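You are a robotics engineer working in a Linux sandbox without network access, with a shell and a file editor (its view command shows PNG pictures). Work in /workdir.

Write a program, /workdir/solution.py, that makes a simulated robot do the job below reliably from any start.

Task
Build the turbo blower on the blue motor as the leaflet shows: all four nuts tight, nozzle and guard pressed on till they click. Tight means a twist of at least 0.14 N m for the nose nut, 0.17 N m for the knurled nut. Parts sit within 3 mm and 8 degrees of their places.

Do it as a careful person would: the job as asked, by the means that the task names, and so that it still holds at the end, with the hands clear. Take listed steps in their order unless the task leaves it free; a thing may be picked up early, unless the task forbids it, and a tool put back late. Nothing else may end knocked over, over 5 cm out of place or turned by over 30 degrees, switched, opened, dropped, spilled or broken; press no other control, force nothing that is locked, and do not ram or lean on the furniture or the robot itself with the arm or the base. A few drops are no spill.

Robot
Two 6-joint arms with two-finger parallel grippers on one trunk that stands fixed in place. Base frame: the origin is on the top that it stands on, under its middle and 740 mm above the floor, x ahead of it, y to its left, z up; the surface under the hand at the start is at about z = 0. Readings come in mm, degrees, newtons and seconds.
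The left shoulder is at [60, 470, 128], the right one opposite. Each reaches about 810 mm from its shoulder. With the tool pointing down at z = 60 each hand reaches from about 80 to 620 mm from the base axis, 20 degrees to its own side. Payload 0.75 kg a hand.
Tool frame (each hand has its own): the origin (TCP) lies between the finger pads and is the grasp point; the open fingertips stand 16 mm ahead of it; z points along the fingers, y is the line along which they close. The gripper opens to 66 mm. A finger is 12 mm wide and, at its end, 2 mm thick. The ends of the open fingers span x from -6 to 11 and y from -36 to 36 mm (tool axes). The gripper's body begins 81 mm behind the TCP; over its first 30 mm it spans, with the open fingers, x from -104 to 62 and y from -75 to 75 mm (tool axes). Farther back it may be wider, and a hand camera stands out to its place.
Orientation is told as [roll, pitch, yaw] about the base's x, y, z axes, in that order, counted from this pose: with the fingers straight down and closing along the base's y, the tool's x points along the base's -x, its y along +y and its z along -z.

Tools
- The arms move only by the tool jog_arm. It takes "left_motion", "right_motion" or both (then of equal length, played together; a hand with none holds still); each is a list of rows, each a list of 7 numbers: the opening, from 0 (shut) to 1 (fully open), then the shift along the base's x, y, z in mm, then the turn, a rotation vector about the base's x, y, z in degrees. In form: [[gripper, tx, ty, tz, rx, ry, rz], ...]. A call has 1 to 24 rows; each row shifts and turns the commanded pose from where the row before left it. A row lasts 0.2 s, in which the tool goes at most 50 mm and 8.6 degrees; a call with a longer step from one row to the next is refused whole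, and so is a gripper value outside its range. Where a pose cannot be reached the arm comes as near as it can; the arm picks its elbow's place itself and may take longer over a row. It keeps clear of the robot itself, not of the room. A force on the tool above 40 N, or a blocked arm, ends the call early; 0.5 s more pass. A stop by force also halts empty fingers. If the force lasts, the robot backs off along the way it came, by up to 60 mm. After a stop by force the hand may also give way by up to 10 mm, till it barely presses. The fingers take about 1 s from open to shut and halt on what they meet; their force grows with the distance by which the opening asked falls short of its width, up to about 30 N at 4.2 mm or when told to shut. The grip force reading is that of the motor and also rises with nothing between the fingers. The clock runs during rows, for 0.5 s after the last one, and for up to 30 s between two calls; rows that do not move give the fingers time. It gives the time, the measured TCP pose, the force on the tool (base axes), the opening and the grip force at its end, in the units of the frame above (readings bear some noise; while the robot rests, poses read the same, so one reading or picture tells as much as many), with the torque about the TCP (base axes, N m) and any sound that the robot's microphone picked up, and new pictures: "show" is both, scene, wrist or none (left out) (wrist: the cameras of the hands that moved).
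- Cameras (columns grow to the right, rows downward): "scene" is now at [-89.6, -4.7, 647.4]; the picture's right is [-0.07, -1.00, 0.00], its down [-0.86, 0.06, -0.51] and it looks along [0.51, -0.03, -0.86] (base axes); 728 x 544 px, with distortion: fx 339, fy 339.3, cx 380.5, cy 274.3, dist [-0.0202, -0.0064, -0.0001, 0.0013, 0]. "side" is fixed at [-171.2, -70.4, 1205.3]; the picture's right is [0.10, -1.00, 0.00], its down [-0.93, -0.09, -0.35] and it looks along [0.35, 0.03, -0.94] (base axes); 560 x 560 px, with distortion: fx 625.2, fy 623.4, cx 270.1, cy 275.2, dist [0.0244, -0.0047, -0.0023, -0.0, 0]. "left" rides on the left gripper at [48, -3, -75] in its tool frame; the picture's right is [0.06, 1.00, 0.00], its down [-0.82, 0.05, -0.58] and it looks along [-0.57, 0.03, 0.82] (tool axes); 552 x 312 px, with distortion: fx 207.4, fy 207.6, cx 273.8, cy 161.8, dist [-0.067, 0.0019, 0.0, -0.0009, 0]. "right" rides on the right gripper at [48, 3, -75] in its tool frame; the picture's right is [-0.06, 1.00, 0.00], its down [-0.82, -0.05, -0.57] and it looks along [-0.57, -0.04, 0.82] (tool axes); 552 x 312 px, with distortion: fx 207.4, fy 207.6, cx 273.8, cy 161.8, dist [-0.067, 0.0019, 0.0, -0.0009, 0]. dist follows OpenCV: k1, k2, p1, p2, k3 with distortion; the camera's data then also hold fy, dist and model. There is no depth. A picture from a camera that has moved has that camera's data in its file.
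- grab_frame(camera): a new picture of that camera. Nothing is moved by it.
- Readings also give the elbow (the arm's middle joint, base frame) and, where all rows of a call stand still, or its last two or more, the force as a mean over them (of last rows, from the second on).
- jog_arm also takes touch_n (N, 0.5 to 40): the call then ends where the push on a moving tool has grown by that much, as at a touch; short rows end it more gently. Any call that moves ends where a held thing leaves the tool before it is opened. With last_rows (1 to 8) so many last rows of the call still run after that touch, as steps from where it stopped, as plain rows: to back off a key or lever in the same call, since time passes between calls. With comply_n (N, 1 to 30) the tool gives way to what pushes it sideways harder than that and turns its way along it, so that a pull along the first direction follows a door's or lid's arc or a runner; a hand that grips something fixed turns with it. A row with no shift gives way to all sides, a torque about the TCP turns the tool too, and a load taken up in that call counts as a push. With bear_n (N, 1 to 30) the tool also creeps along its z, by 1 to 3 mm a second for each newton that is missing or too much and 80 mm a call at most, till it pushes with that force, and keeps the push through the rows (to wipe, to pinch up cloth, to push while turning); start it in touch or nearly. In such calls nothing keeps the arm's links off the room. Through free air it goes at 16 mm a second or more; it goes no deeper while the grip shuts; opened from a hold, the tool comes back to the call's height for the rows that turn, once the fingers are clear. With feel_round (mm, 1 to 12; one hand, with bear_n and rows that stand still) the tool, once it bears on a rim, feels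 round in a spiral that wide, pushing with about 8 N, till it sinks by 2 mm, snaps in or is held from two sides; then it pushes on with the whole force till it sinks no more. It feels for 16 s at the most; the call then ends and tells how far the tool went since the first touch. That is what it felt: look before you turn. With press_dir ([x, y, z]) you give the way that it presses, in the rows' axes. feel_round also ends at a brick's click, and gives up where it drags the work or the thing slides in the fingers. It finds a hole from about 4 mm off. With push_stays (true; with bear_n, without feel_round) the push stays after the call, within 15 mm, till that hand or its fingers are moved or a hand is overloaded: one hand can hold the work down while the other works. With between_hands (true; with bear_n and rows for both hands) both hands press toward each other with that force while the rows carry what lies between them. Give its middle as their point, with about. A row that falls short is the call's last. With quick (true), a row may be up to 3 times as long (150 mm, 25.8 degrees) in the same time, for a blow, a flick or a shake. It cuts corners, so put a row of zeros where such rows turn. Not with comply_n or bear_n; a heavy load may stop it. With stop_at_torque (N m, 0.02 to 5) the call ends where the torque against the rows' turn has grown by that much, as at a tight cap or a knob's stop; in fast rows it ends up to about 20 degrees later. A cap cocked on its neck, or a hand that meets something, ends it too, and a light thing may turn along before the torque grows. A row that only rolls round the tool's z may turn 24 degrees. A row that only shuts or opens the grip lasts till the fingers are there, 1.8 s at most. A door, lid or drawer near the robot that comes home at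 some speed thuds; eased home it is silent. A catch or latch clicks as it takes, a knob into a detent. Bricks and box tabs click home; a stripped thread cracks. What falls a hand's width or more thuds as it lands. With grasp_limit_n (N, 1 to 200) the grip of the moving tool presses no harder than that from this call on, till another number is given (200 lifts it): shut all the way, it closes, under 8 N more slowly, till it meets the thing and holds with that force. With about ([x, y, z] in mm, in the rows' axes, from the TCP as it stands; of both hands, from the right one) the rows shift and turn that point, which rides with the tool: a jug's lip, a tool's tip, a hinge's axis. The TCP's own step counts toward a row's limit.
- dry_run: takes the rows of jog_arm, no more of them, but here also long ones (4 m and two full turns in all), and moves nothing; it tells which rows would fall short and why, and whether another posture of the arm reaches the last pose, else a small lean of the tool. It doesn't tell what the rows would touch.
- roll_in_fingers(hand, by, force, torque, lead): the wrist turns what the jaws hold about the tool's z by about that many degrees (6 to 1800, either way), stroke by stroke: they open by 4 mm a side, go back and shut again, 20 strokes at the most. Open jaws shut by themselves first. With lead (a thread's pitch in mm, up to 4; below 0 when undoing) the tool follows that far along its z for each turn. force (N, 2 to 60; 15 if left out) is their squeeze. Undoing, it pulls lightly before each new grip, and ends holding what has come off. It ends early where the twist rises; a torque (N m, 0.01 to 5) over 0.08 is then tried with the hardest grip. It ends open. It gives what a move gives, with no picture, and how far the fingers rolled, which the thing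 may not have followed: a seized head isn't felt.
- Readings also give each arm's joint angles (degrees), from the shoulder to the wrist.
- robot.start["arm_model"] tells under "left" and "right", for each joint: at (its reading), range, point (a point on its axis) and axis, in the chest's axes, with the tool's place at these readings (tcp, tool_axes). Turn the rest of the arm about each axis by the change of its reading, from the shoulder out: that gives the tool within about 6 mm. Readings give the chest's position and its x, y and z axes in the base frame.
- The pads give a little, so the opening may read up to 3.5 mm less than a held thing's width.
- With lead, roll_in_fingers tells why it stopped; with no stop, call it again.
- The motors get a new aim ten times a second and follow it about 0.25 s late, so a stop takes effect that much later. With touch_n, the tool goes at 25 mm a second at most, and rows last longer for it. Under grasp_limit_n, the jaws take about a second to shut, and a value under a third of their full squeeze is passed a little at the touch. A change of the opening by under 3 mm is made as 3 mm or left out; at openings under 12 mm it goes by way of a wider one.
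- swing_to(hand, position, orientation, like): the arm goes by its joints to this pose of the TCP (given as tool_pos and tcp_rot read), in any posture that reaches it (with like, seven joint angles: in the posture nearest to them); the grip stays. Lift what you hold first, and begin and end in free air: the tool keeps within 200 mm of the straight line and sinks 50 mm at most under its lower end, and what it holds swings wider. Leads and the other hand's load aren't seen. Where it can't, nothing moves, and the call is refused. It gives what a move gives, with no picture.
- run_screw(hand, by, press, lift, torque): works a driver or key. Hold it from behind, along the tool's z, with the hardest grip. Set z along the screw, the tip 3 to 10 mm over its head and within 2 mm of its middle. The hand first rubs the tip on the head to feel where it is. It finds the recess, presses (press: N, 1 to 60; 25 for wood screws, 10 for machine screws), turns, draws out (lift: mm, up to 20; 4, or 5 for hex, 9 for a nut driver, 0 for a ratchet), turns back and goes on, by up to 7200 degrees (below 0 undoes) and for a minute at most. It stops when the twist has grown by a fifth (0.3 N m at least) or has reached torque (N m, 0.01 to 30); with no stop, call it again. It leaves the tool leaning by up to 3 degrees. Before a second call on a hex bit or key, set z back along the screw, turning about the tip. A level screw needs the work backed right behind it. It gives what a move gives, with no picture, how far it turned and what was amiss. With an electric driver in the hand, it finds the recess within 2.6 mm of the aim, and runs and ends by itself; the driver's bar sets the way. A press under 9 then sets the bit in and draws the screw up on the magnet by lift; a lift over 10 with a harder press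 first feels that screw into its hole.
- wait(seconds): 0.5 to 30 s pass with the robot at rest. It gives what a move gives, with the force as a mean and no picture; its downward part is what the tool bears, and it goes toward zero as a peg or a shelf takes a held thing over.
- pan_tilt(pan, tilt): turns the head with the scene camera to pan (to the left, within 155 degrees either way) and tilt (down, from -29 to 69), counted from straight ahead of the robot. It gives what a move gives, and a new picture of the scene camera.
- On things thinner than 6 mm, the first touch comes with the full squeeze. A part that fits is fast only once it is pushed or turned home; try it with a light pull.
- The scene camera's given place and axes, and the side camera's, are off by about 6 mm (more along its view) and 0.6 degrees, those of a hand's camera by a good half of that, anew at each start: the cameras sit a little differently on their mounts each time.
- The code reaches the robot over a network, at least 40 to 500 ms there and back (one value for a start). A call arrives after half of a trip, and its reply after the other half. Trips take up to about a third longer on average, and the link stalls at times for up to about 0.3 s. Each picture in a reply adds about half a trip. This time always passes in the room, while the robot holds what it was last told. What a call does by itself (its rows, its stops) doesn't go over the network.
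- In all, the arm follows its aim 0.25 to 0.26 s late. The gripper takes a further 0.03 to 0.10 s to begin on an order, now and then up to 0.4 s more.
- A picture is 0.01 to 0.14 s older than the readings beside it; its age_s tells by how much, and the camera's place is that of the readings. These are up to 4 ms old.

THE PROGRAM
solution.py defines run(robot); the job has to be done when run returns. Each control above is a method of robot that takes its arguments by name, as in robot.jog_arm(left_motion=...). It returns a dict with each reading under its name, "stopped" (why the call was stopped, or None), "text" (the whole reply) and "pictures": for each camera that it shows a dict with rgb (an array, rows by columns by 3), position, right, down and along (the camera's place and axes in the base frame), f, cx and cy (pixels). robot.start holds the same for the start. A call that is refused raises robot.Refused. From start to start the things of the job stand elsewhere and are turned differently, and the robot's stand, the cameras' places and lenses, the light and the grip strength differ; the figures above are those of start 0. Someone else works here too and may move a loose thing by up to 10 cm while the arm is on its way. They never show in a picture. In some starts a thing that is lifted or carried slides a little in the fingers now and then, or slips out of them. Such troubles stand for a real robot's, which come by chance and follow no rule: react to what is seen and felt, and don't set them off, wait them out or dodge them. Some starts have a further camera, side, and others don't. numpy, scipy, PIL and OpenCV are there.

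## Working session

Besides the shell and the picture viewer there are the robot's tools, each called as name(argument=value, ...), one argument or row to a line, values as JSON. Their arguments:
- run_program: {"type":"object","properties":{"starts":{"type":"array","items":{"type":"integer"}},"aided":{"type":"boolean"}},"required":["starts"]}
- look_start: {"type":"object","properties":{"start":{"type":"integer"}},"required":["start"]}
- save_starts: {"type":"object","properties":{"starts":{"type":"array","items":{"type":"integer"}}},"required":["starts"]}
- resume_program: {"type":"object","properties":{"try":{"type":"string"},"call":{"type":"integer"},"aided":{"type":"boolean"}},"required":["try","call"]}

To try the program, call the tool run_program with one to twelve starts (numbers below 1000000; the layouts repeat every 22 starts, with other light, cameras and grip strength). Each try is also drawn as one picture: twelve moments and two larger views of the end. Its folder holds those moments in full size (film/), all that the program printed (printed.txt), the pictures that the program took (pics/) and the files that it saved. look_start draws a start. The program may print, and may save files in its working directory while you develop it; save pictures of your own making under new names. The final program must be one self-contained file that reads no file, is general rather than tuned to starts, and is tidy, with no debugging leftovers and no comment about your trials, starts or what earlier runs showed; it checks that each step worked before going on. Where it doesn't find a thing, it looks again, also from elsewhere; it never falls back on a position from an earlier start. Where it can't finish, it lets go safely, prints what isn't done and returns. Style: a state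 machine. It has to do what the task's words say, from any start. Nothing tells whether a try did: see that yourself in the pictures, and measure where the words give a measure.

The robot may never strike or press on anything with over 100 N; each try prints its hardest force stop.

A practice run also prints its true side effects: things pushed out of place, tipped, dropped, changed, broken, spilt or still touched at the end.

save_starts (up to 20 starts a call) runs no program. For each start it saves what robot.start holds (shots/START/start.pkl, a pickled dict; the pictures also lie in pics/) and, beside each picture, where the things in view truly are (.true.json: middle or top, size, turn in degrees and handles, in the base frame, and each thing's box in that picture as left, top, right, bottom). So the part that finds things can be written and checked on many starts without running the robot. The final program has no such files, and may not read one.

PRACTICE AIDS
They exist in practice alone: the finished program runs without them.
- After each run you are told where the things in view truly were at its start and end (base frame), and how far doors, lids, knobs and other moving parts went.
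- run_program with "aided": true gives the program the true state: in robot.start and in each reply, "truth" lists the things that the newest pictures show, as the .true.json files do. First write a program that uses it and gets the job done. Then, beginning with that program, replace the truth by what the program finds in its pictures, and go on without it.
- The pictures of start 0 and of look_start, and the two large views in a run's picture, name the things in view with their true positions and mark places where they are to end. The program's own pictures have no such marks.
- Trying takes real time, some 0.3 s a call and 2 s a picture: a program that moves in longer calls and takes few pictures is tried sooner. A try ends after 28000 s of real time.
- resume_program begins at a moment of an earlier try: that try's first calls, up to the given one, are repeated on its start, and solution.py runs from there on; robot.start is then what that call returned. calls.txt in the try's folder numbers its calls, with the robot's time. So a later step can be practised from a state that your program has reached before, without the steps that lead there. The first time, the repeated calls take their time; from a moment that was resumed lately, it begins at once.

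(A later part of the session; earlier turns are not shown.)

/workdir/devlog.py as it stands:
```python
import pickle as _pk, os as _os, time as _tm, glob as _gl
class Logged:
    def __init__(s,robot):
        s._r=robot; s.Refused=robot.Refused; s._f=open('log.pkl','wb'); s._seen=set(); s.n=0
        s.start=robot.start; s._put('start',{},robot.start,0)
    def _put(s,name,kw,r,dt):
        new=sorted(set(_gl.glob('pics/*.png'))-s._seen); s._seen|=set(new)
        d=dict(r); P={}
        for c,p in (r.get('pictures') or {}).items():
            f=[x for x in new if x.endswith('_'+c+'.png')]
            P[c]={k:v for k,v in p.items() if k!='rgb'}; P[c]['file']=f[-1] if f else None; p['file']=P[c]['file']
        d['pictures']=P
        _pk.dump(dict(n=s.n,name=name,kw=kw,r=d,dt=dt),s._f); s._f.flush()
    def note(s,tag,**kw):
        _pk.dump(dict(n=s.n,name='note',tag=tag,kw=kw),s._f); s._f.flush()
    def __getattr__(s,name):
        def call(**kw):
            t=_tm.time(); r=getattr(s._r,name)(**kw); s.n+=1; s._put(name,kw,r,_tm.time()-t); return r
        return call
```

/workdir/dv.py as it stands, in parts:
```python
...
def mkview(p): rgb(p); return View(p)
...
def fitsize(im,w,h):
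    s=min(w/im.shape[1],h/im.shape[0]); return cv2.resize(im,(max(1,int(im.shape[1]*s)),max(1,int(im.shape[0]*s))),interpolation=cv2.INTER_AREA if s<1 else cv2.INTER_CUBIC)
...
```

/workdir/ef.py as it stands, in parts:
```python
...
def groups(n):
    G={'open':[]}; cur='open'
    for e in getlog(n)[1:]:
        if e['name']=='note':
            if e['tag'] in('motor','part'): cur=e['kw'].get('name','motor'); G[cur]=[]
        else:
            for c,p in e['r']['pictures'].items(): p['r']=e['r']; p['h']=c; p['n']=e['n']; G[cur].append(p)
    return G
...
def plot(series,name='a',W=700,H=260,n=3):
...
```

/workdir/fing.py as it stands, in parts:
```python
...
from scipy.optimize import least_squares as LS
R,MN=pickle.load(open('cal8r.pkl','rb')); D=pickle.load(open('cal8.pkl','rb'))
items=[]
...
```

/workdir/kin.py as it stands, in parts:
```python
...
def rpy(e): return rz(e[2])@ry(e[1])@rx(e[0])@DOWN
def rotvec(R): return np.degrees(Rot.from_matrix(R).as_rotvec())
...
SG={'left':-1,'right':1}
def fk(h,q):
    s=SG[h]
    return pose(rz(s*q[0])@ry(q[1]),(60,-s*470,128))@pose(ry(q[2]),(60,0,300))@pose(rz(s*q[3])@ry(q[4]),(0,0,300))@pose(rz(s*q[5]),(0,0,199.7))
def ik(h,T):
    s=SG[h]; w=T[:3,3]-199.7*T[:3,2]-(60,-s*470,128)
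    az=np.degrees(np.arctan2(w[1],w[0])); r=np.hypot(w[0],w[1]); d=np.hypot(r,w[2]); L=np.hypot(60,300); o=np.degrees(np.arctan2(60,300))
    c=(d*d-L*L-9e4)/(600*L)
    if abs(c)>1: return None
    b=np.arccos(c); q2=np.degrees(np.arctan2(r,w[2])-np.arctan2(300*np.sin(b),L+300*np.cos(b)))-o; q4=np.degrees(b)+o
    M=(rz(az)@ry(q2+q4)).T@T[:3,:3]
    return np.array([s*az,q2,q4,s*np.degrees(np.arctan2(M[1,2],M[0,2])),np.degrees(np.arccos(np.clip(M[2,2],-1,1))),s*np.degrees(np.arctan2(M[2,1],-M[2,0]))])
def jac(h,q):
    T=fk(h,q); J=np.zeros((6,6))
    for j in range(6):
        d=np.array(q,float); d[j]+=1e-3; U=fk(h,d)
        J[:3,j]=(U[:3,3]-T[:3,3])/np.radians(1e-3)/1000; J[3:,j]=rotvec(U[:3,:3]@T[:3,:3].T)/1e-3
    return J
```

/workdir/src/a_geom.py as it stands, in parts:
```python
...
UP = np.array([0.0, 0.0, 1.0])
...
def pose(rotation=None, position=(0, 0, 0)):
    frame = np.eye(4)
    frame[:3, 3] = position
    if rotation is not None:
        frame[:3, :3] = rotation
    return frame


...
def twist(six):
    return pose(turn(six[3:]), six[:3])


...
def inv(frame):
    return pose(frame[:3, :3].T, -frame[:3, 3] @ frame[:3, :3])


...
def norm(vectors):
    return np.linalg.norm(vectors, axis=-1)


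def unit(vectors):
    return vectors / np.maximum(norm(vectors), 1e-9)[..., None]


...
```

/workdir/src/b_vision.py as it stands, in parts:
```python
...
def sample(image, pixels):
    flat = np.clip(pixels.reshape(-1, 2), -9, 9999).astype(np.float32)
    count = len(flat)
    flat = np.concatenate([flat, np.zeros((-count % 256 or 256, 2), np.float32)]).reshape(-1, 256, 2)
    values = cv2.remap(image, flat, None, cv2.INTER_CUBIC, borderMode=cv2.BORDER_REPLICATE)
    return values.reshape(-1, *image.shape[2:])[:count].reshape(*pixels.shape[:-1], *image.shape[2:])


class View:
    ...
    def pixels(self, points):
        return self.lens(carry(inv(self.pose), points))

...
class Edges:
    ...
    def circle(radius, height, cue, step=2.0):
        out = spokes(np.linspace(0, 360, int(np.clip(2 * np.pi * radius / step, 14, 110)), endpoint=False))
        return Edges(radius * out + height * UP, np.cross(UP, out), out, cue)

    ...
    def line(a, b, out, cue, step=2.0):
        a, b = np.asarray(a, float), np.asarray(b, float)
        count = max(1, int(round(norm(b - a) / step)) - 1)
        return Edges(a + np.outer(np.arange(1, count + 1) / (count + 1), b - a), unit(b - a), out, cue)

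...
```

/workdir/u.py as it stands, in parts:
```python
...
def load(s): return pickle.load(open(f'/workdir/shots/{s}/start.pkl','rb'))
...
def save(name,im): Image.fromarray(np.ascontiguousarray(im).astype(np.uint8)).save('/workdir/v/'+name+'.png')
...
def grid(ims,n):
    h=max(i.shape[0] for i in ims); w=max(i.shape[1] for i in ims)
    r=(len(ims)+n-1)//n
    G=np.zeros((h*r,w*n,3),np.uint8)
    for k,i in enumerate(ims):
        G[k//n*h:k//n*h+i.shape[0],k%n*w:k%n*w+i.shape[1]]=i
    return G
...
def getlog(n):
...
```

```bash
cd /workdir; head -c 900 runs/008_start0/calls.txt; cat > t.py <<'E'
from dv import *
# motor torque from the force reading: tau = J^T wrench ; compare with cmd - q
for s in(0,4):
  L=getlog(f'8_{s}'); last=None; R={'left':[],'right':[]}
  for e in L[1:]:
    if 'r' in e and 'left_tool_pos' in e['r']: last=e
    if e.get('tag')=='cmd':
        h=e['kw']['h']; r=last['r']; c=ik(h,e['kw']['T']); q=ik(h,pose(rpy(r[h+'_tcp_rot']),r[h+'_tool_pos']))
        F=np.r_[r.get(h+'_mean force',r[h+'_contact_force']),r[h+'_torque']]; R[h].append((q,c-q,jac(h,q).T@F))
  for h in R:
    q,e,t=map(np.array,zip(*R[h])); print(s,h,[ '%.2f %.2f (%.2f)'%(*np.polyfit(t[:,j],e[:,j],1),np.std(e[:,j]-np.polyval(np.polyfit(t[:,j],e[:,j],1),t[:,j]))) for j in range(6)])
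    if s==0 and h=='left': print(np.c_[q[:,1:3],e,t][:30])
E
python t.py
```

```text
1 2.1 s swing_to
2 4.3 s swing_to
3 9.9 s jog_arm
4 10.9 s jog_arm
5 13.0 s jog_arm
6 15.0 s jog_arm
7 16.8 s jog_arm
8 18.9 s jog_arm
9 21.5 s jog_arm
10 23.6 s jog_arm
11 25.6 s jog_arm
12 27.8 s jog_arm
13 29.8 s jog_arm
14 31.6 s jog_arm
15 33.4 s jog_arm
16 35.3 s jog_arm
17 37.8 s jog_arm
18 40.0 s jog_arm
19 42.4 s jog_arm
20 44.6 s jog_arm
21 47.1 s jog_arm
22 50.7 s jog_arm
23 52.2 s jog_arm
24 53.5 s jog_arm
25 55.0 s jog_arm
26 56.2 s jog_arm
27 57.7 s jog_arm
28 58.9 s jog_arm
29 60.5 s jog_arm
30 61.6 s jog_arm
31 63.2 s jog_arm
32 64.6 s jog_arm
33 66.3 s jog_arm
34 69.3 s jog_arm
35 71.7 s jog_arm
36 74.6 s jog_arm
37 77.2 s jog_arm
38 79.3 s jog_arm
39 81.6 s jog_arm
40 84.0 s jog_arm
41 86.5 s jog_arm
42 88.5 s jog_arm
43 90.5 s jog_arm
44 92.3 s jog_arm
45 94.9 s jog_arm
46 96.9 s jog_arm
47 98.9 s jog_arm
48 100.9 s jog_arm
49 103.3 s jog_arm
50 105.4 s jog_arm
51 107.0 left ['-0.07 0.06 (0.20)', '0.41 -1.04 (0.95)', '-0.11 -0.93 (0.61)', '0.06 0.03 (0.21)', '0.05 0.34 (0.42)', '-4.51 0.03 (0.25)']
[[-17.71 103.62  -0.31  -1.55   0.15  -0.06  -0.18  -0.21   0.29  -0.23  -3.6    0.3   -1.72  -0.  ]
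 [ 40.61  31.5    0.06   0.74  -2.64  -0.13   1.21  -0.33  -0.55   3.03   5.32   0.01   4.74   0.  ]
 [ 20.57  61.94  -0.2   -2.38  -0.25   0.04  -0.04   0.1    0.13  -0.85  -5.29   0.16  -4.01  -0.02]
 [ 35.09  38.6   -0.11   0.14  -1.7    0.06   0.4    0.1    0.63   2.77   5.5   -0.04   4.68  -0.02]
 [ 25.51  49.35  -0.07  -2.21  -0.98   0.28   0.28   0.29  -1.12  -1.51  -5.76   0.15  -5.01   0.02]
 [ 25.64  58.94   0.4   -0.83  -0.39  -0.38   0.03   0.28  -0.54  -1.86  -3.25   0.02  -1.88   0.  ]
 [ 33.56  38.94  -0.06   0.06  -1.39   0.25   0.56   0.33   0.87   2.76   5.6   -0.17   4.68   0.01]
 [ 19.93  67.93   0.3   -2.31  -0.64  -0.34   0.46   0.48   0.06  -0.62  -5.33  -0.1   -4.02   0.02]
 [ 10.13  71.59   0.53  -2.21  -0.02  -0.26   0.27   0.62   1.15   0.14  -4.02  -0.31  -3.7   -0.04]
 [ 27.88  39.35  -0.21  -0.04  -0.99   0.33   0.16  -0.12   0.12   2.51   5.12  -0.05   4.23   0.04]
 [ 29.73  45.5   -0.05   0.06  -0.54  -0.16   0.01   0.25   0.19  -2.53  -1.8    0.02  -0.22  -0.06]
 [ 28.13  52.13   0.42  -2.9    0.32   0.    -0.44   0.23  -0.58  -1.32  -5.94  -0.12  -5.01  -0.02]
 [ 27.74  43.62   0.1   -0.14  -1.98  -0.02   1.03   0.38   0.35   2.19   3.79   0.09   2.53  -0.01]
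 [ 32.71  44.27   0.4   -0.03  -1.06  -0.03   0.25   0.69  -0.51   0.79   3.02   0.02   2.97  -0.05]
 [ -7.2   89.73   0.    -1.55  -0.08   0.09  -0.36   0.37   0.12  -0.11  -4.11   0.24  -2.68  -0.02]
 [ 34.97  29.92   0.06   1.25  -3.86   0.07   2.01   0.23  -0.1    2.24   4.28   0.04   3.97  -0.06]
 [  9.16  75.11  -0.23  -1.91  -0.41   0.48  -0.09  -0.32  -1.1   -0.22  -4.61   0.4   -3.45   0.04]
 [  8.57  86.09  -0.07  -1.24   0.11   0.49  -0.04  -0.49  -0.86  -1.13  -3.01   0.23  -1.52   0.05]
 [ 33.78  45.28   0.07  -0.37  -0.51   0.19   0.1    0.02   0.55   2.03   5.03  -0.13   4.07  -0.02]
 [ 35.4   43.28  -0.18  -2.6   -0.31  -0.06   0.03  -0.     0.9   -1.94  -6.34   0.23  -5.71  -0.03]
 [ 32.13  45.61   0.17  -2.33  -0.65  -0.27   0.64  -0.32   0.19  -1.43  -5.92  -0.12  -5.66  -0.02]
 [ 32.51  44.61   0.26   0.28  -1.64  -0.23   0.55   0.06  -0.85   1.37   4.22   0.03   3.97  -0.05]
 [ 31.73  46.39  -0.07  -1.93  -1.43  -0.08   0.95  -0.16   0.98  -1.38  -5.67   0.04  -5.39   0.02]
 [ 29.03  47.52   0.14  -2.23  -0.55   0.18  -0.11  -0.04  -0.23  -1.99  -6.35  -0.38  -5.3   -0.06]
 [ 29.68  46.16  -0.19   0.12  -1.2   -0.02   0.27  -0.19  -0.14   1.81   4.61   0.3    3.66  -0.02]
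 [ 29.03  47.32   0.13  -2.24  -0.36   0.15   0.49   0.03   0.32  -1.42  -5.78  -0.14  -5.35   0.01]
 [ 29.42  46.33  -0.13   0.38  -1.37  -0.3   -0.04  -0.25  -0.17   2.1    5.17   0.29   4.31   0.01]
 [ 32.46  44.43   0.19   0.33  -1.46   0.24   0.54   0.3   -0.79   2.53   5.66  -0.18   4.41  -0.01]
 [ 32.31  45.23  -0.17  -2.52  -0.27  -0.13  -0.15  -0.24   1.07  -1.49  -5.73   0.18  -5.12   0.04]
 [ 32.56  48.05  -0.18   0.23  -1.08  -0.32   0.39  -0.47   0.41  -2.49  -1.33   0.09   0.23   0.01]]
0 right ['-0.12 -0.15 (0.21)', '-0.10 -1.03 (1.10)', '-0.10 -0.53 (0.51)', '-0.39 0.09 (0.16)', '0.05 0.04 (0.34)', '-2.00 -0.14 (0.21)']
4 left ['-0.10 0.16 (0.22)', '0.07 -1.28 (1.03)', '-0.03 -0.17 (0.77)', '-0.28 -0.07 (0.25)', '-0.02 -0.01 (0.47)', '-3.01 0.11 (0.30)']
4 right ['-0.04 0.03 (0.18)', '-0.07 -1.01 (1.15)', '-0.09 -0.92 (0.55)', '-0.31 0.05 (0.21)', '0.04 0.22 (0.36)', '-3.24 0.15 (0.27)']
```

```bash
cd /workdir; cat > exp.py <<'E'
def run(robot):
    robot=Logged(robot); rng=np.random.default_rng(1)
    P={'left':[330,100,170],'right':[300,-140,200]}; cmd={}; q={}; c0={}
    for h in SG:
        r=robot.swing_to(hand=h,position=[P[h][0],P[h][1]-SG[h]*60,230],orientation=[0,0,0]); cmd[h]=pose(rpy([0,0,0]),[P[h][0],P[h][1]-SG[h]*60,230]); c0[h]=ik(h,cmd[h])
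    def play(tag,seq):
        rows={}
        for h in SG:
            rows[h+'_motion']=[]
            for d in seq:
                T=fk(h,c0[h]+d); rows[h+'_motion'].append([1,*map(float,T[:3,3]-cmd[h][:3,3]),*map(float,rotvec(T[:3,:3]@cmd[h][:3,:3].T))]); cmd[h]=T
        r=robot.jog_arm(**rows)
        robot.note('s',kind=tag,seq=np.array(seq),q={h:ik(h,pose(rpy(r[h+'_tcp_rot']),r[h+'_tool_pos']))-c0[h] for h in SG})
    Z=np.zeros(6); A=np.array([.5,1.8,1.1,.6,1.,.6])
    def dither(c,n=8): return [c+A*(1-i/n)*(-1)**i for i in range(n) for _ in range(2)]+[c]
    for k in range(10):
        c=rng.uniform(-1,1,6)*[.4,.5,.5,.5,.5,.5]*(k>1); play('dither',dither(c))
    for k in range(8):
        c=rng.uniform(-1,1,6)*[.4,.5,.5,.5,.5,.5]*(k>1); play('fast',[c+1.6*A*(1-i/10)*(-1)**i for i in range(10)]+[c])
    play('dither',dither(Z))
    for k in range(50):
        a=rng.uniform(-1,1,6)*A; play('pulse',[a,a,a,Z])
    for j in (0,2,3,4):
        for a in np.r_[np.arange(1,9),np.arange(7,-9,-1)]/8:
            d=Z.copy(); d[j]=a*A[j]; play('ramp%d'%j,[d])
E
cat kin.py devlog.py exp.py > solution.py
```

```text
(no output)
```

run_program(
  starts=[0,4],
  aided=true,
)

```text
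start 0: the program crashed; ended at 45 s after 13 calls; force stops 0; side effects: none; picture: runs/009_start0/film.png
truly, at the start (base frame, mm): foil bearing middle [425.0, 78.0, 11.0], turned -8.0 degrees; thrust collar middle [321.0, 387.0, 8.0], turned 58.0 degrees; small impeller middle [230.0, 233.0, 23.0], turned 158.0 degrees; spacer sleeve middle [196.0, -67.0, 8.0], turned -18.0 degrees; diffuser vane middle [303.0, 62.0, 12.0], turned 120.0 degrees; diffuser vane middle [298.0, 180.0, 12.0], turned 89.0 degrees; diffuser vane middle [221.0, 117.0, 12.0], turned 32.0 degrees; diffuser vane middle [358.0, 457.0, 12.0], turned 52.0 degrees; diffuser vane middle [317.0, 266.0, 12.0], turned 115.0 degrees; diffuser vane middle [288.0, 119.0, 12.0], turned 63.0 degrees; diffuser vane middle [429.0, 279.0, 12.0], turned -137.0 degrees; scroll casing middle [380.0, -275.0, 35.0], turned 177.0 degrees; nose nut middle [131.0, 197.0, 10.0], turned -84.0 degrees; knurled nut middle [223.0, -298.0, 9.0], turned -41.0 degrees; knurled nut middle [262.0, -202.0, 9.0], turned -178.0 degrees; knurled nut middle [108.0, -344.0, 9.0], turned 106.0 degrees
truly, at the end (base frame, mm): foil bearing middle [425.0, 78.0, 11.0], turned -8.0 degrees; thrust collar middle [321.0, 387.0, 8.0], turned 58.0 degrees; small impeller middle [230.0, 233.0, 23.0], turned 158.0 degrees; spacer sleeve middle [196.0, -67.0, 8.0], turned -18.0 degrees; diffuser vane middle [303.0, 62.0, 12.0], turned 120.0 degrees; diffuser vane middle [298.0, 180.0, 12.0], turned 89.0 degrees; diffuser vane middle [221.0, 117.0, 12.0], turned 32.0 degrees; diffuser vane middle [358.0, 457.0, 12.0], turned 52.0 degrees; diffuser vane middle [317.0, 266.0, 12.0], turned 115.0 degrees; diffuser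 vane middle [288.0, 119.0, 12.0], turned 63.0 degrees; diffuser vane middle [429.0, 279.0, 12.0], turned -137.0 degrees; scroll casing middle [380.0, -275.0, 35.0], turned 177.0 degrees; nose nut middle [131.0, 197.0, 10.0], turned -84.0 degrees; knurled nut middle [223.0, -298.0, 9.0], turned -41.0 degrees; knurled nut middle [262.0, -202.0, 9.0], turned -178.0 degrees; knurled nut middle [108.0, -344.0, 9.0], turned 106.0 degrees
Traceback (most recent call last):
  File "solution.py", line 69, in run
    c=rng.uniform(-1,1,6)*[.4,.5,.5,.5,.5,.5]*(k>1); play('fast',[c+1.6*A*(1-i/10)*(-1)**i for i in range(10)]+[c])
                                                     ~~~~^^^^^^^^^^^^^^^^^^^^^^^^^^^^^^^^^^^^^^^^^^^^^^^^^^^^^^^^^^
  File "solution.py", line 62, in play
    r=robot.jog_arm(**rows)
  File "solution.py", line 49, in call
    t=_tm.time(); r=getattr(s._r,name)(**kw); s.n+=1; s._put(name,kw,r,_tm.time()-t); return r
                    ~~~~~~~~~~~~~~~~~~^^^^^^
Refused: row 2 steps farther than a row can; nothing moved

start 4: the program crashed; ended at 43 s after 13 calls; force stops 0; side effects: none; picture: runs/009_start4/film.png
truly, at the start (base frame, mm): foil bearing middle [84.0, 69.0, 11.0], turned -32.0 degrees; thrust collar middle [319.0, 236.0, 8.0], turned 124.0 degrees; small impeller middle [265.0, 326.0, 23.0], turned -25.0 degrees; spacer sleeve middle [451.0, 230.0, 8.0], turned -16.0 degrees; diffuser vane middle [297.0, 116.0, 12.0], turned 74.0 degrees; diffuser vane middle [491.0, 319.0, 12.0], turned 113.0 degrees; diffuser vane middle [173.0, 36.0, 12.0], turned 155.0 degrees; diffuser vane middle [260.0, 413.0, 12.0], turned 148.0 degrees; diffuser vane middle [264.0, 201.0, 12.0], turned 70.0 degrees; diffuser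 vane middle [456.0, 137.0, 12.0], turned -124.0 degrees; diffuser vane middle [444.0, -16.0, 12.0], turned -165.0 degrees; scroll casing middle [464.0, -204.0, 35.0], turned -122.0 degrees; nose nut middle [213.0, 92.0, 10.0], turned 52.0 degrees; knurled nut middle [225.0, -140.0, 9.0], turned 144.0 degrees; knurled nut middle [399.0, -378.0, 9.0], turned -33.0 degrees; knurled nut middle [332.0, -389.0, 9.0], turned 159.0 degrees
truly, at the end (base frame, mm): foil bearing middle [84.0, 69.0, 11.0], turned -32.0 degrees; thrust collar middle [319.0, 236.0, 8.0], turned 124.0 degrees; small impeller middle [265.0, 326.0, 23.0], turned -25.0 degrees; spacer sleeve middle [451.0, 230.0, 8.0], turned -16.0 degrees; diffuser vane middle [297.0, 116.0, 12.0], turned 74.0 degrees; diffuser vane middle [491.0, 319.0, 12.0], turned 113.0 degrees; diffuser vane middle [173.0, 36.0, 12.0], turned 155.0 degrees; diffuser vane middle [260.0, 413.0, 12.0], turned 148.0 degrees; diffuser vane middle [264.0, 201.0, 12.0], turned 70.0 degrees; diffuser vane middle [456.0, 137.0, 12.0], turned -124.0 degrees; diffuser vane middle [444.0, -16.0, 12.0], turned -165.0 degrees; scroll casing middle [464.0, -204.0, 35.0], turned -122.0 degrees; nose nut middle [213.0, 92.0, 10.0], turned 52.0 degrees; knurled nut middle [225.0, -140.0, 9.0], turned 144.0 degrees; knurled nut middle [399.0, -378.0, 9.0], turned -33.0 degrees; knurled nut middle [332.0, -389.0, 9.0], turned 159.0 degrees
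Traceback (most recent call last):
  File "solution.py", line 69, in run
    c=rng.uniform(-1,1,6)*[.4,.5,.5,.5,.5,.5]*(k>1); play('fast',[c+1.6*A*(1-i/10)*(-1)**i for i in range(10)]+[c])
                                                     ~~~~^^^^^^^^^^^^^^^^^^^^^^^^^^^^^^^^^^^^^^^^^^^^^^^^^^^^^^^^^^
  File "solution.py", line 62, in play
    r=robot.jog_arm(**rows)
  File "solution.py", line 49, in call
    t=_tm.time(); r=getattr(s._r,name)(**kw); s.n+=1; s._put(name,kw,r,_tm.time()-t); return r
                    ~~~~~~~~~~~~~~~~~~^^^^^^
Refused: row 2 steps farther than a row can; nothing moved
```

```bash
cd /workdir; cat > t.py <<'E'
from dv import *
def scat(xs,ys,title,W=330,H=230,line=False):
    im=np.full((H,W,3),255,np.uint8); m=max(abs(np.concatenate(xs)).max(),.1)*1.1; n=max(abs(np.concatenate(ys)).max(),.1)*1.1
    f=lambda x,y:(int(W/2+x/m*W/2),int(H/2-y/n*H/2))
    for g in np.arange(-3,3.01,.2):
        cv2.line(im,f(g,-n),f(g,n),(225,)*3 if abs(g)>.01 else (0,0,0)); cv2.line(im,f(-m,g),f(m,g),(225,)*3 if abs(g)>.01 else (0,0,0))
    for x,y,c in zip(xs,ys,[(255,0,0),(0,150,0),(0,0,255),(200,120,0)]):
        for a,b in zip(x,y): cv2.circle(im,f(a,b),2,c,-1)
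        if line: cv2.polylines(im,[np.array([f(a,b) for a,b in zip(x,y)])],False,c,1)
    cv2.putText(im,title,(4,14),0,.45,(0,0,0)); return im
N={s:[e['kw'] for e in getlog(f'9_{s}') if e.get('tag')=='s'] for s in(0,4)}; ims=[]; K=[(s,h) for s in N for h in SG]; mid={}
for kind in('dither','fast'):
    for s,h in K:
        e=np.array([n['q'][h]-n['seq'][-1] for n in N[s] if n['kind']==kind]); print(kind,s,h,e.mean(0),e.std(0)); mid.setdefault((s,h),e.mean(0))
for j in range(5):
    xs=[];ys=[]
    for s,h in K:
        I=[i for i,n in enumerate(N[s]) if n['kind']=='pulse']; xs.append(np.array([N[s][i]['seq'][0][j]+mid[s,h][j]-N[s][i-1]['q'][h][j] for i in I])); ys.append(np.array([N[s][i]['q'][h][j]-N[s][i-1]['q'][h][j] for i in I]))
    ims.append(scat(xs,ys,'pulse %d'%j))
for j in(0,2,3,4):
    ims.append(scat([np.array([n['seq'][0][j] for n in N[s] if n['kind']=='ramp%d'%j]) for s,h in K],[np.array([n['q'][h][j]-mid[s,h][j] for n in N[s] if n['kind']=='ramp%d'%j]) for s,h in K],'ramp %d'%j,line=True))
save('a',grid(ims,5))
E
python t.py
```

```text
dither 0 left [-0.03  1.25  0.22 -0.02  0.09 -0.04] [0.08 0.13 0.19 0.09 0.13 0.13]
dither 0 right [ 0.05  1.08  0.18 -0.08  0.    0.07] [0.08 0.21 0.19 0.05 0.12 0.12]
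dither 4 left [ 0.    1.18  0.27  0.    0.03 -0.07] [0.08 0.36 0.38 0.07 0.2  0.12]
dither 4 right [ 0.01  1.07  0.33 -0.08 -0.03  0.  ] [0.12 0.12 0.23 0.06 0.15 0.18]
fast 0 left nan nan
fast 0 right nan nan
fast 4 left nan nan
fast 4 right nan nan/workdir/t.py:14: RuntimeWarning: Mean of empty slice.
  e=np.array([n['q'][h]-n['seq'][-1] for n in N[s] if n['kind']==kind]); print(kind,s,h,e.mean(0),e.std(0)); mid.setdefault((s,h),e.mean(0))
numpy/_core/_methods.py:144: RuntimeWarning: invalid value encountered in scalar divide
  ret = ret.dtype.type(ret / rcount)
numpy/_core/_methods.py:222: RuntimeWarning: Degrees of freedom <= 0 for slice
  ret = _var(a, axis=axis, dtype=dtype, out=out, ddof=ddof,
numpy/_core/_methods.py:180: RuntimeWarning: invalid value encountered in divide
  arrmean = um.true_divide(arrmean, div, out=arrmean,
numpy/_core/_methods.py:214: RuntimeWarning: invalid value encountered in scalar divide
  ret = ret.dtype.type(ret / rcount)
Traceback (most recent call last):
  File "/workdir/t.py", line 19, in <module>
    ims.append(scat(xs,ys,'pulse %d'%j))
               ~~~~^^^^^^^^^^^^^^^^^^^^
  File "/workdir/t.py", line 3, in scat
    im=np.full((H,W,3),255,np.uint8); m=max(abs(np.concatenate(xs)).max(),.1)*1.1; n=max(abs(np.concatenate(ys)).max(),.1)*1.1
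                                            ~~~~~~~~~~~~~~~~~~~~~~~~~~~^^
ValueError: zero-size array to reduction operation maximum which has no identity
```

```bash
cd /workdir; python - <<'E'
s=open('exp.py').read()
s=s.replace("for k in range(10):\n        c=","for k in range(3):\n        c=").replace("[c+1.6*A*(1-i/10)*(-1)**i for i in range(10)]","[c+A*[1.3,0,-1.3,1.3,1.3,1.3]*(1-i/10)*(-1)**i for i in range(10)]")
s=s.replace("a=rng.uniform(-1,1,6)*A;","a=rng.uniform(-1,1,6)*A*[1,.9,1,1,1,1];")
open('exp.py','w').write(s)
E
cat kin.py devlog.py exp.py > solution.py; sed -i 's/9_{s}/10_{s}/' t.py
```

```text
(no output)
```

run_program(
  starts=[0,4],
  aided=true,
)

```text
start 0: the program ran to its end; ended at 211 s after 160 calls; force stops 0; side effects: none; picture: runs/010_start0/film.png
truly, at the start (base frame, mm): foil bearing middle [425.0, 78.0, 11.0], turned -8.0 degrees; thrust collar middle [321.0, 387.0, 8.0], turned 58.0 degrees; small impeller middle [230.0, 233.0, 23.0], turned 158.0 degrees; spacer sleeve middle [196.0, -67.0, 8.0], turned -18.0 degrees; diffuser vane middle [303.0, 62.0, 12.0], turned 120.0 degrees; diffuser vane middle [298.0, 180.0, 12.0], turned 89.0 degrees; diffuser vane middle [221.0, 117.0, 12.0], turned 32.0 degrees; diffuser vane middle [358.0, 457.0, 12.0], turned 52.0 degrees; diffuser vane middle [317.0, 266.0, 12.0], turned 115.0 degrees; diffuser vane middle [288.0, 119.0, 12.0], turned 63.0 degrees; diffuser vane middle [429.0, 279.0, 12.0], turned -137.0 degrees; scroll casing middle [380.0, -275.0, 35.0], turned 177.0 degrees; nose nut middle [131.0, 197.0, 10.0], turned -84.0 degrees; knurled nut middle [223.0, -298.0, 9.0], turned -41.0 degrees; knurled nut middle [262.0, -202.0,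 9.0], turned -178.0 degrees; knurled nut middle [108.0, -344.0, 9.0], turned 106.0 degrees
truly, at the end (base frame, mm): foil bearing middle [425.0, 78.0, 11.0], turned -8.0 degrees; thrust collar middle [321.0, 387.0, 8.0], turned 58.0 degrees; small impeller middle [230.0, 233.0, 23.0], turned 158.0 degrees; spacer sleeve middle [196.0, -67.0, 8.0], turned -18.0 degrees; diffuser vane middle [303.0, 62.0, 12.0], turned 120.0 degrees; diffuser vane middle [298.0, 180.0, 12.0], turned 89.0 degrees; diffuser vane middle [221.0, 117.0, 12.0], turned 32.0 degrees; diffuser vane middle [358.0, 457.0, 12.0], turned 52.0 degrees; diffuser vane middle [317.0, 266.0, 12.0], turned 115.0 degrees; diffuser vane middle [288.0, 119.0, 12.0], turned 63.0 degrees; diffuser vane middle [429.0, 279.0, 12.0], turned -137.0 degrees; scroll casing middle [380.0, -275.0, 35.0], turned 177.0 degrees; nose nut middle [131.0, 197.0, 10.0], turned -84.0 degrees; knurled nut middle [223.0, -298.0, 9.0], turned -41.0 degrees; knurled nut middle [262.0, -202.0, 9.0], turned -178.0 degrees; knurled nut middle [108.0, -344.0, 9.0], turned 106.0 degrees

start 4: the program ran to its end; ended at 182 s after 160 calls; force stops 0; side effects: none; picture: runs/010_start4/film.png
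truly, at the start (base frame, mm): foil bearing middle [84.0, 69.0, 11.0], turned -32.0 degrees; thrust collar middle [319.0, 236.0, 8.0], turned 124.0 degrees; small impeller middle [265.0, 326.0, 23.0], turned -25.0 degrees; spacer sleeve middle [451.0, 230.0, 8.0], turned -16.0 degrees; diffuser vane middle [297.0, 116.0, 12.0], turned 74.0 degrees; diffuser vane middle [491.0, 319.0, 12.0], turned 113.0 degrees; diffuser vane middle [173.0, 36.0, 12.0], turned 155.0 degrees; diffuser vane middle [260.0, 413.0, 12.0], turned 148.0 degrees; diffuser vane middle [264.0, 201.0, 12.0], turned 70.0 degrees; diffuser vane middle [456.0, 137.0, 12.0], turned -124.0 degrees; diffuser vane middle [444.0, -16.0, 12.0], turned -165.0 degrees; scroll casing middle [464.0, -204.0, 35.0], turned -122.0 degrees; nose nut middle [213.0, 92.0, 10.0], turned 52.0 degrees; knurled nut middle [225.0, -140.0, 9.0], turned 144.0 degrees; knurled nut middle [399.0, -378.0, 9.0], turned -33.0 degrees; knurled nut middle [332.0, -389.0, 9.0], turned 159.0 degrees
truly, at the end (base frame, mm): foil bearing middle [84.0, 69.0, 11.0], turned -32.0 degrees; thrust collar middle [319.0, 236.0, 8.0], turned 124.0 degrees; small impeller middle [265.0, 326.0, 23.0], turned -25.0 degrees; spacer sleeve middle [451.0, 230.0, 8.0], turned -16.0 degrees; diffuser vane middle [297.0, 116.0, 12.0], turned 74.0 degrees; diffuser vane middle [491.0, 319.0, 12.0], turned 113.0 degrees; diffuser vane middle [173.0, 36.0, 12.0], turned 155.0 degrees; diffuser vane middle [260.0, 413.0, 12.0], turned 148.0 degrees; diffuser vane middle [264.0, 201.0, 12.0], turned 70.0 degrees; diffuser vane middle [456.0, 137.0, 12.0], turned -124.0 degrees; diffuser vane middle [444.0, -16.0, 12.0], turned -165.0 degrees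; scroll casing middle [464.0, -204.0, 35.0], turned -122.0 degrees; nose nut middle [213.0, 92.0, 10.0], turned 52.0 degrees; knurled nut middle [225.0, -140.0, 9.0], turned 144.0 degrees; knurled nut middle [399.0, -378.0, 9.0], turned -33.0 degrees; knurled nut middle [332.0, -389.0, 9.0], turned 159.0 degrees
```

```bash
cd /workdir; python t.py
```

```text
dither 0 left [-0.06  1.2   0.27 -0.03  0.05  0.04] [0.15 0.06 0.17 0.06 0.11 0.15]
dither 0 right [ 0.05  1.17  0.09 -0.11  0.01  0.11] [0.09 0.16 0.24 0.04 0.21 0.02]
dither 4 left [ 0.06  1.13  0.24  0.    0.12 -0.06] [0.08 0.36 0.38 0.04 0.13 0.14]
dither 4 right [-0.01  1.09  0.19 -0.1  -0.03 -0.02] [0.09 0.3  0.21 0.03 0.1  0.11]
fast 0 left [-0.07  1.51  0.17  0.02  0.08 -0.07] [0.05 0.24 0.18 0.05 0.16 0.06]
fast 0 right [ 0.    1.54  0.39 -0.03 -0.1   0.02] [0.06 0.23 0.12 0.05 0.13 0.11]
fast 4 left [-0.05  1.48  0.13 -0.02  0.14 -0.15] [0.1  0.26 0.16 0.05 0.11 0.09]
fast 4 right [ 0.05  1.15  0.33 -0.08 -0.11  0.02] [0.15 0.24 0.11 0.1  0.2  0.2 ]
```

View /workdir/v/a.png

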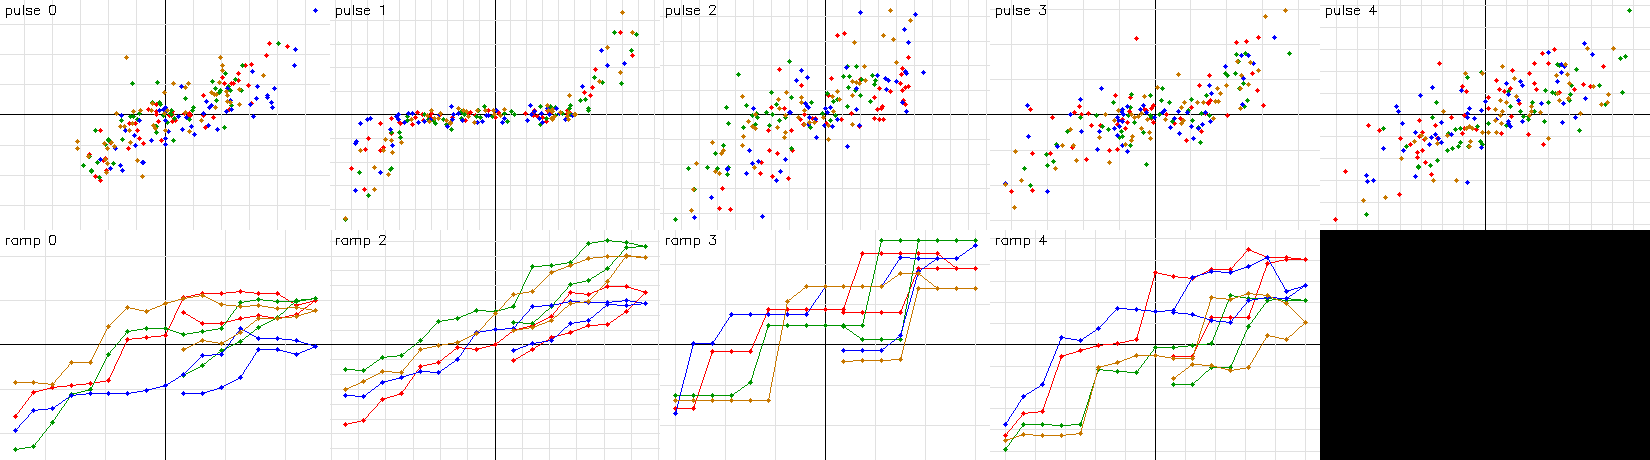

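```bash
cd /workdir; cat > t2.py <<'E'
from dv import *
S=[]
for s in(0,4):
  L=getlog(f'10_{s}')
  for h in SG:
    N=[e['kw'] for e in L if e.get('tag')=='s']
    e=np.array([n['q'][h]-n['seq'][-1] for n in N]); S.append((f'{s}{h} waist roll4 roll6',[e[:,0],e[:,3],e[:,5]])); S.append(('elbow pitch',[e[:,2],e[:,4]]))
plot(S,'a',W=900,H=250,n=2)
E
python t2.py
```

```text
(no output)
```

View /workdir/v/a.png

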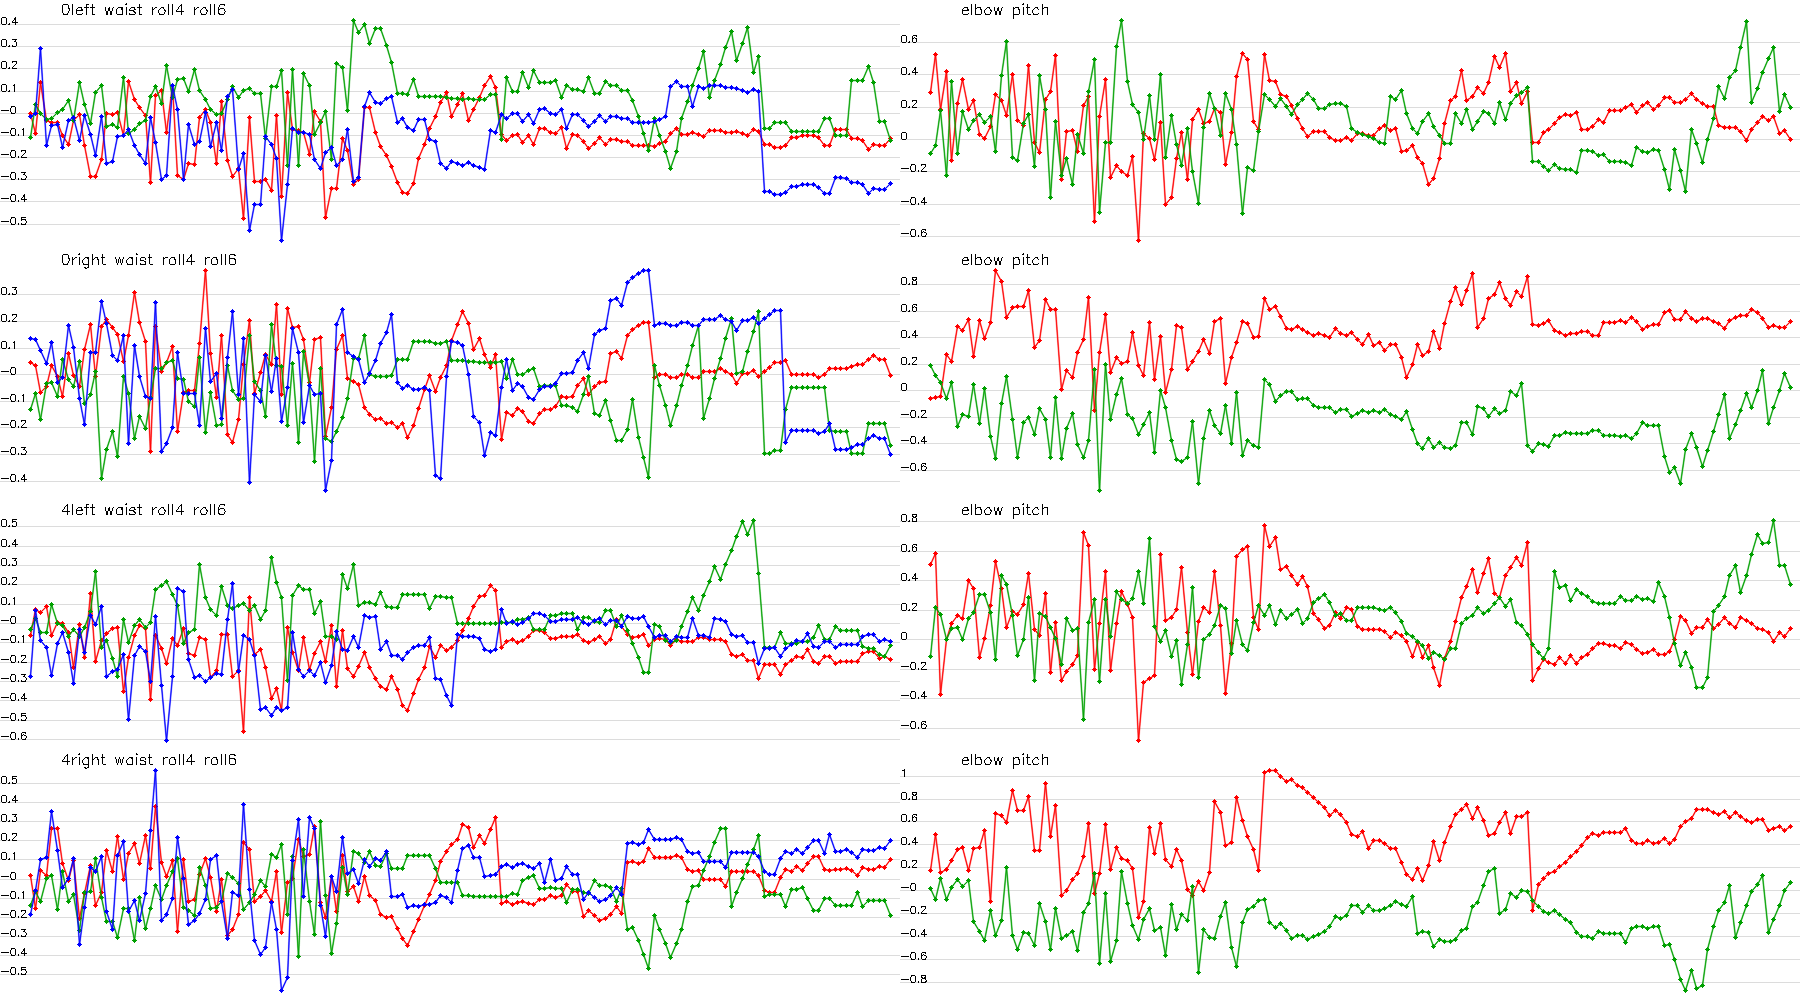

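```bash
cd /workdir
cat >> fing.py <<'E'
pickle.dump({k:MN[k]@twist(M[k]) for k in keys},open('mount8.pkl','wb'))
E
python fing.py >/dev/null; cat > cv0.py <<'E'
from dv import *
R,MN=pickle.load(open('cal8r.pkl','rb')); G=groups(6); fm=pickle.load(open('ba5.pkl','rb'))[2]
mx=np.sort([rgb(p).astype(float).max(2) for k in('collar','vane','impeller','nose') for p in G[k]],0)[-3]
FM={'right':fm.astype(np.uint8),'left':ndi.binary_dilation(ndi.binary_opening(mx<105,iterations=2),iterations=3).astype(np.uint8)}
def cview(p,s=0):
    v=mkview(p); h=p['h']; T=v.pose@inv(MN[s,h]); v.pose=fk(h,ik(h,T)+R[s,h][0])@MN[s,h]@twist(R[s,h][1]); v.covered=FM[h]; return v
def vert(v,c,half,z0,z1,res=.15,step=5):
    d=unit((v.pose[:3,3]-np.r_[c,0])*[1,1,0]); t=np.cross(UP,d)
    A,Z=np.meshgrid(np.arange(-half,half,res),np.arange(z1,z0,-res)); X=np.r_[c,0]+A[...,None]*t+Z[...,None]*UP
    im=(np.clip(sample(v.colour,v.pixels(X)),0,1)**.75*255).astype(np.uint8).copy()
    for z in range(int(z0)+1,int(z1)):
        if z%step==0: y=int((z1-z)/res); im[y,::8]=(255,0,255); cv2.putText(im,str(z),(0,y-2),0,.4,(255,0,255))
    for a in range(-half+1,half):
        if a%step==0: x=int((a+half)/res); im[::8,x]=(255,0,255)
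    e=v.pose[:3,3]-np.r_[c,10]; cv2.putText(im,'el %.0f'%np.degrees(np.arctan2(e[2],norm(e[:2]))),(im.shape[1]-50,14),0,.45,(0,0,255))
    return im
def flat(v,c,z,half,res=.15):
    a=np.arange(half,-half,-res); X,Y=np.meshgrid(c[0]+a,c[1]+a,indexing='ij')
    return (np.clip(sample(v.colour,v.pixels(np.stack([X,Y,np.full(X.shape,z)],-1))),0,1)**.75*255).astype(np.uint8).copy()
def elev(v,c): e=v.pose[:3,3]-np.r_[c,10]; return e[2]/norm(e)
E
cat > t.py <<'E'
from cv0 import *
ims=[]
for k,c,half,z1,res in(('nut',(223,-298),22,32,.13),('guard',(507,-435),42,50,.25),('nozzle',(249,-447),42,70,.25),('impeller',(230,233),42,60,.25),('nose',(131,197),22,32,.13),('collar',(321,387),22,32,.13)):
    V=sorted([cview(p) for p in G[k]],key=lambda v:elev(v,c))
    ims.append([vert(v,c,half,z1-int(2*half),z1,res,5 if half<30 else 10)[:338,:338] for v in (V[0],V[1],V[2])])
save('a',grid([i[j] for j in range(3) for i in ims],6))
E
python t.py
```

```text
(no output)
```

View /workdir/v/a.png

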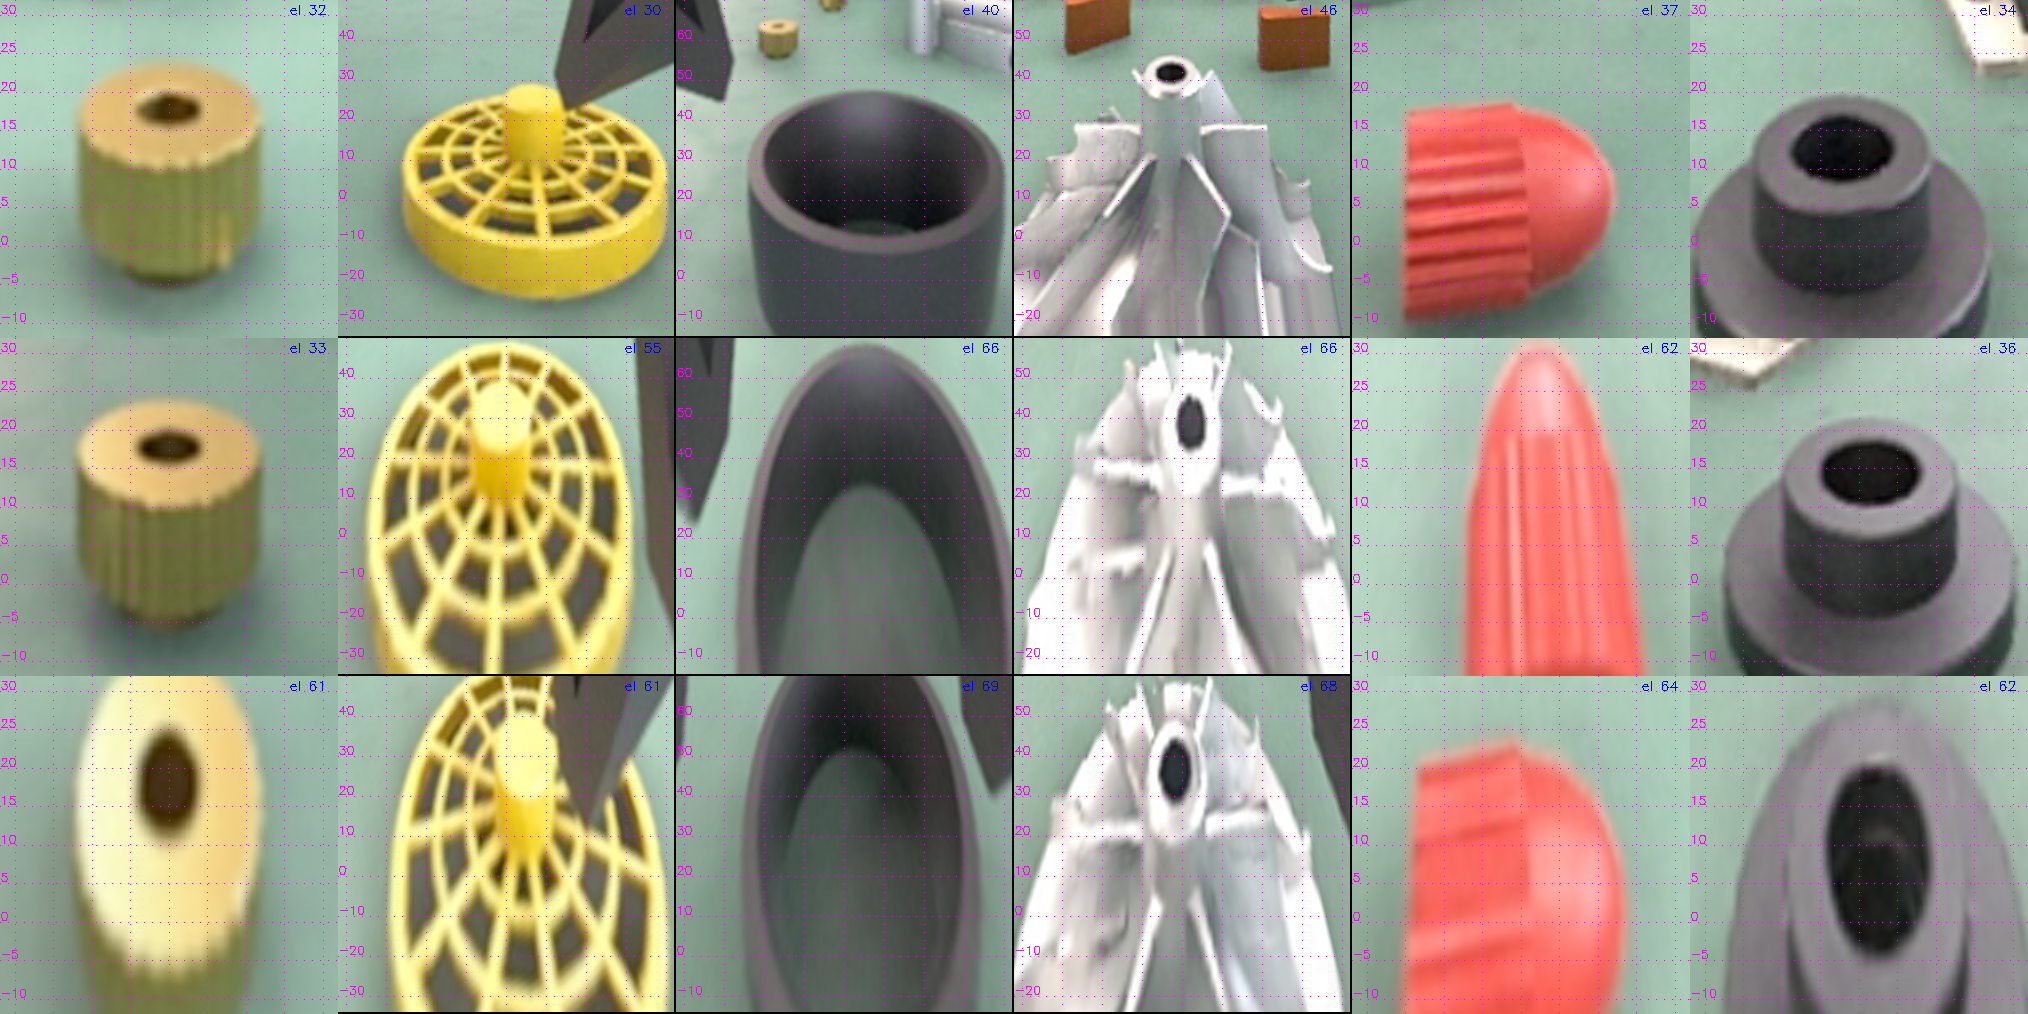

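```bash
cd /workdir; cat > t.py <<'E'
from cv0 import *
V=[cview(p) for p in G['casing']]; c=(380,-275)
ims=[]
for v in V:
    uv=v.pixels(np.array([[380,-275,35.]]))[0].astype(int); r=int(207*105/norm(v.pose[:3,3]-[380,-275,35])); im=(v.colour*255).astype(np.uint8)
    im=np.pad(im,((300,300),(300,300),(0,0)))[uv[1]+300-r:uv[1]+300+r,uv[0]+300-r:uv[0]+300+r][::-1,::-1]; ims.append(fitsize(im,480,480))
V.sort(key=lambda v:-elev(v,c))
for z in(34,70,0):
    im=flat(V[0],c,z,100,200/480)[:480,:480]; im[::48,::4]=(255,0,255); im[::4,::48]=(255,0,255); ims.append(im)
save('a',grid(ims,4))
E
python t.py
```

```text
(no output)
```

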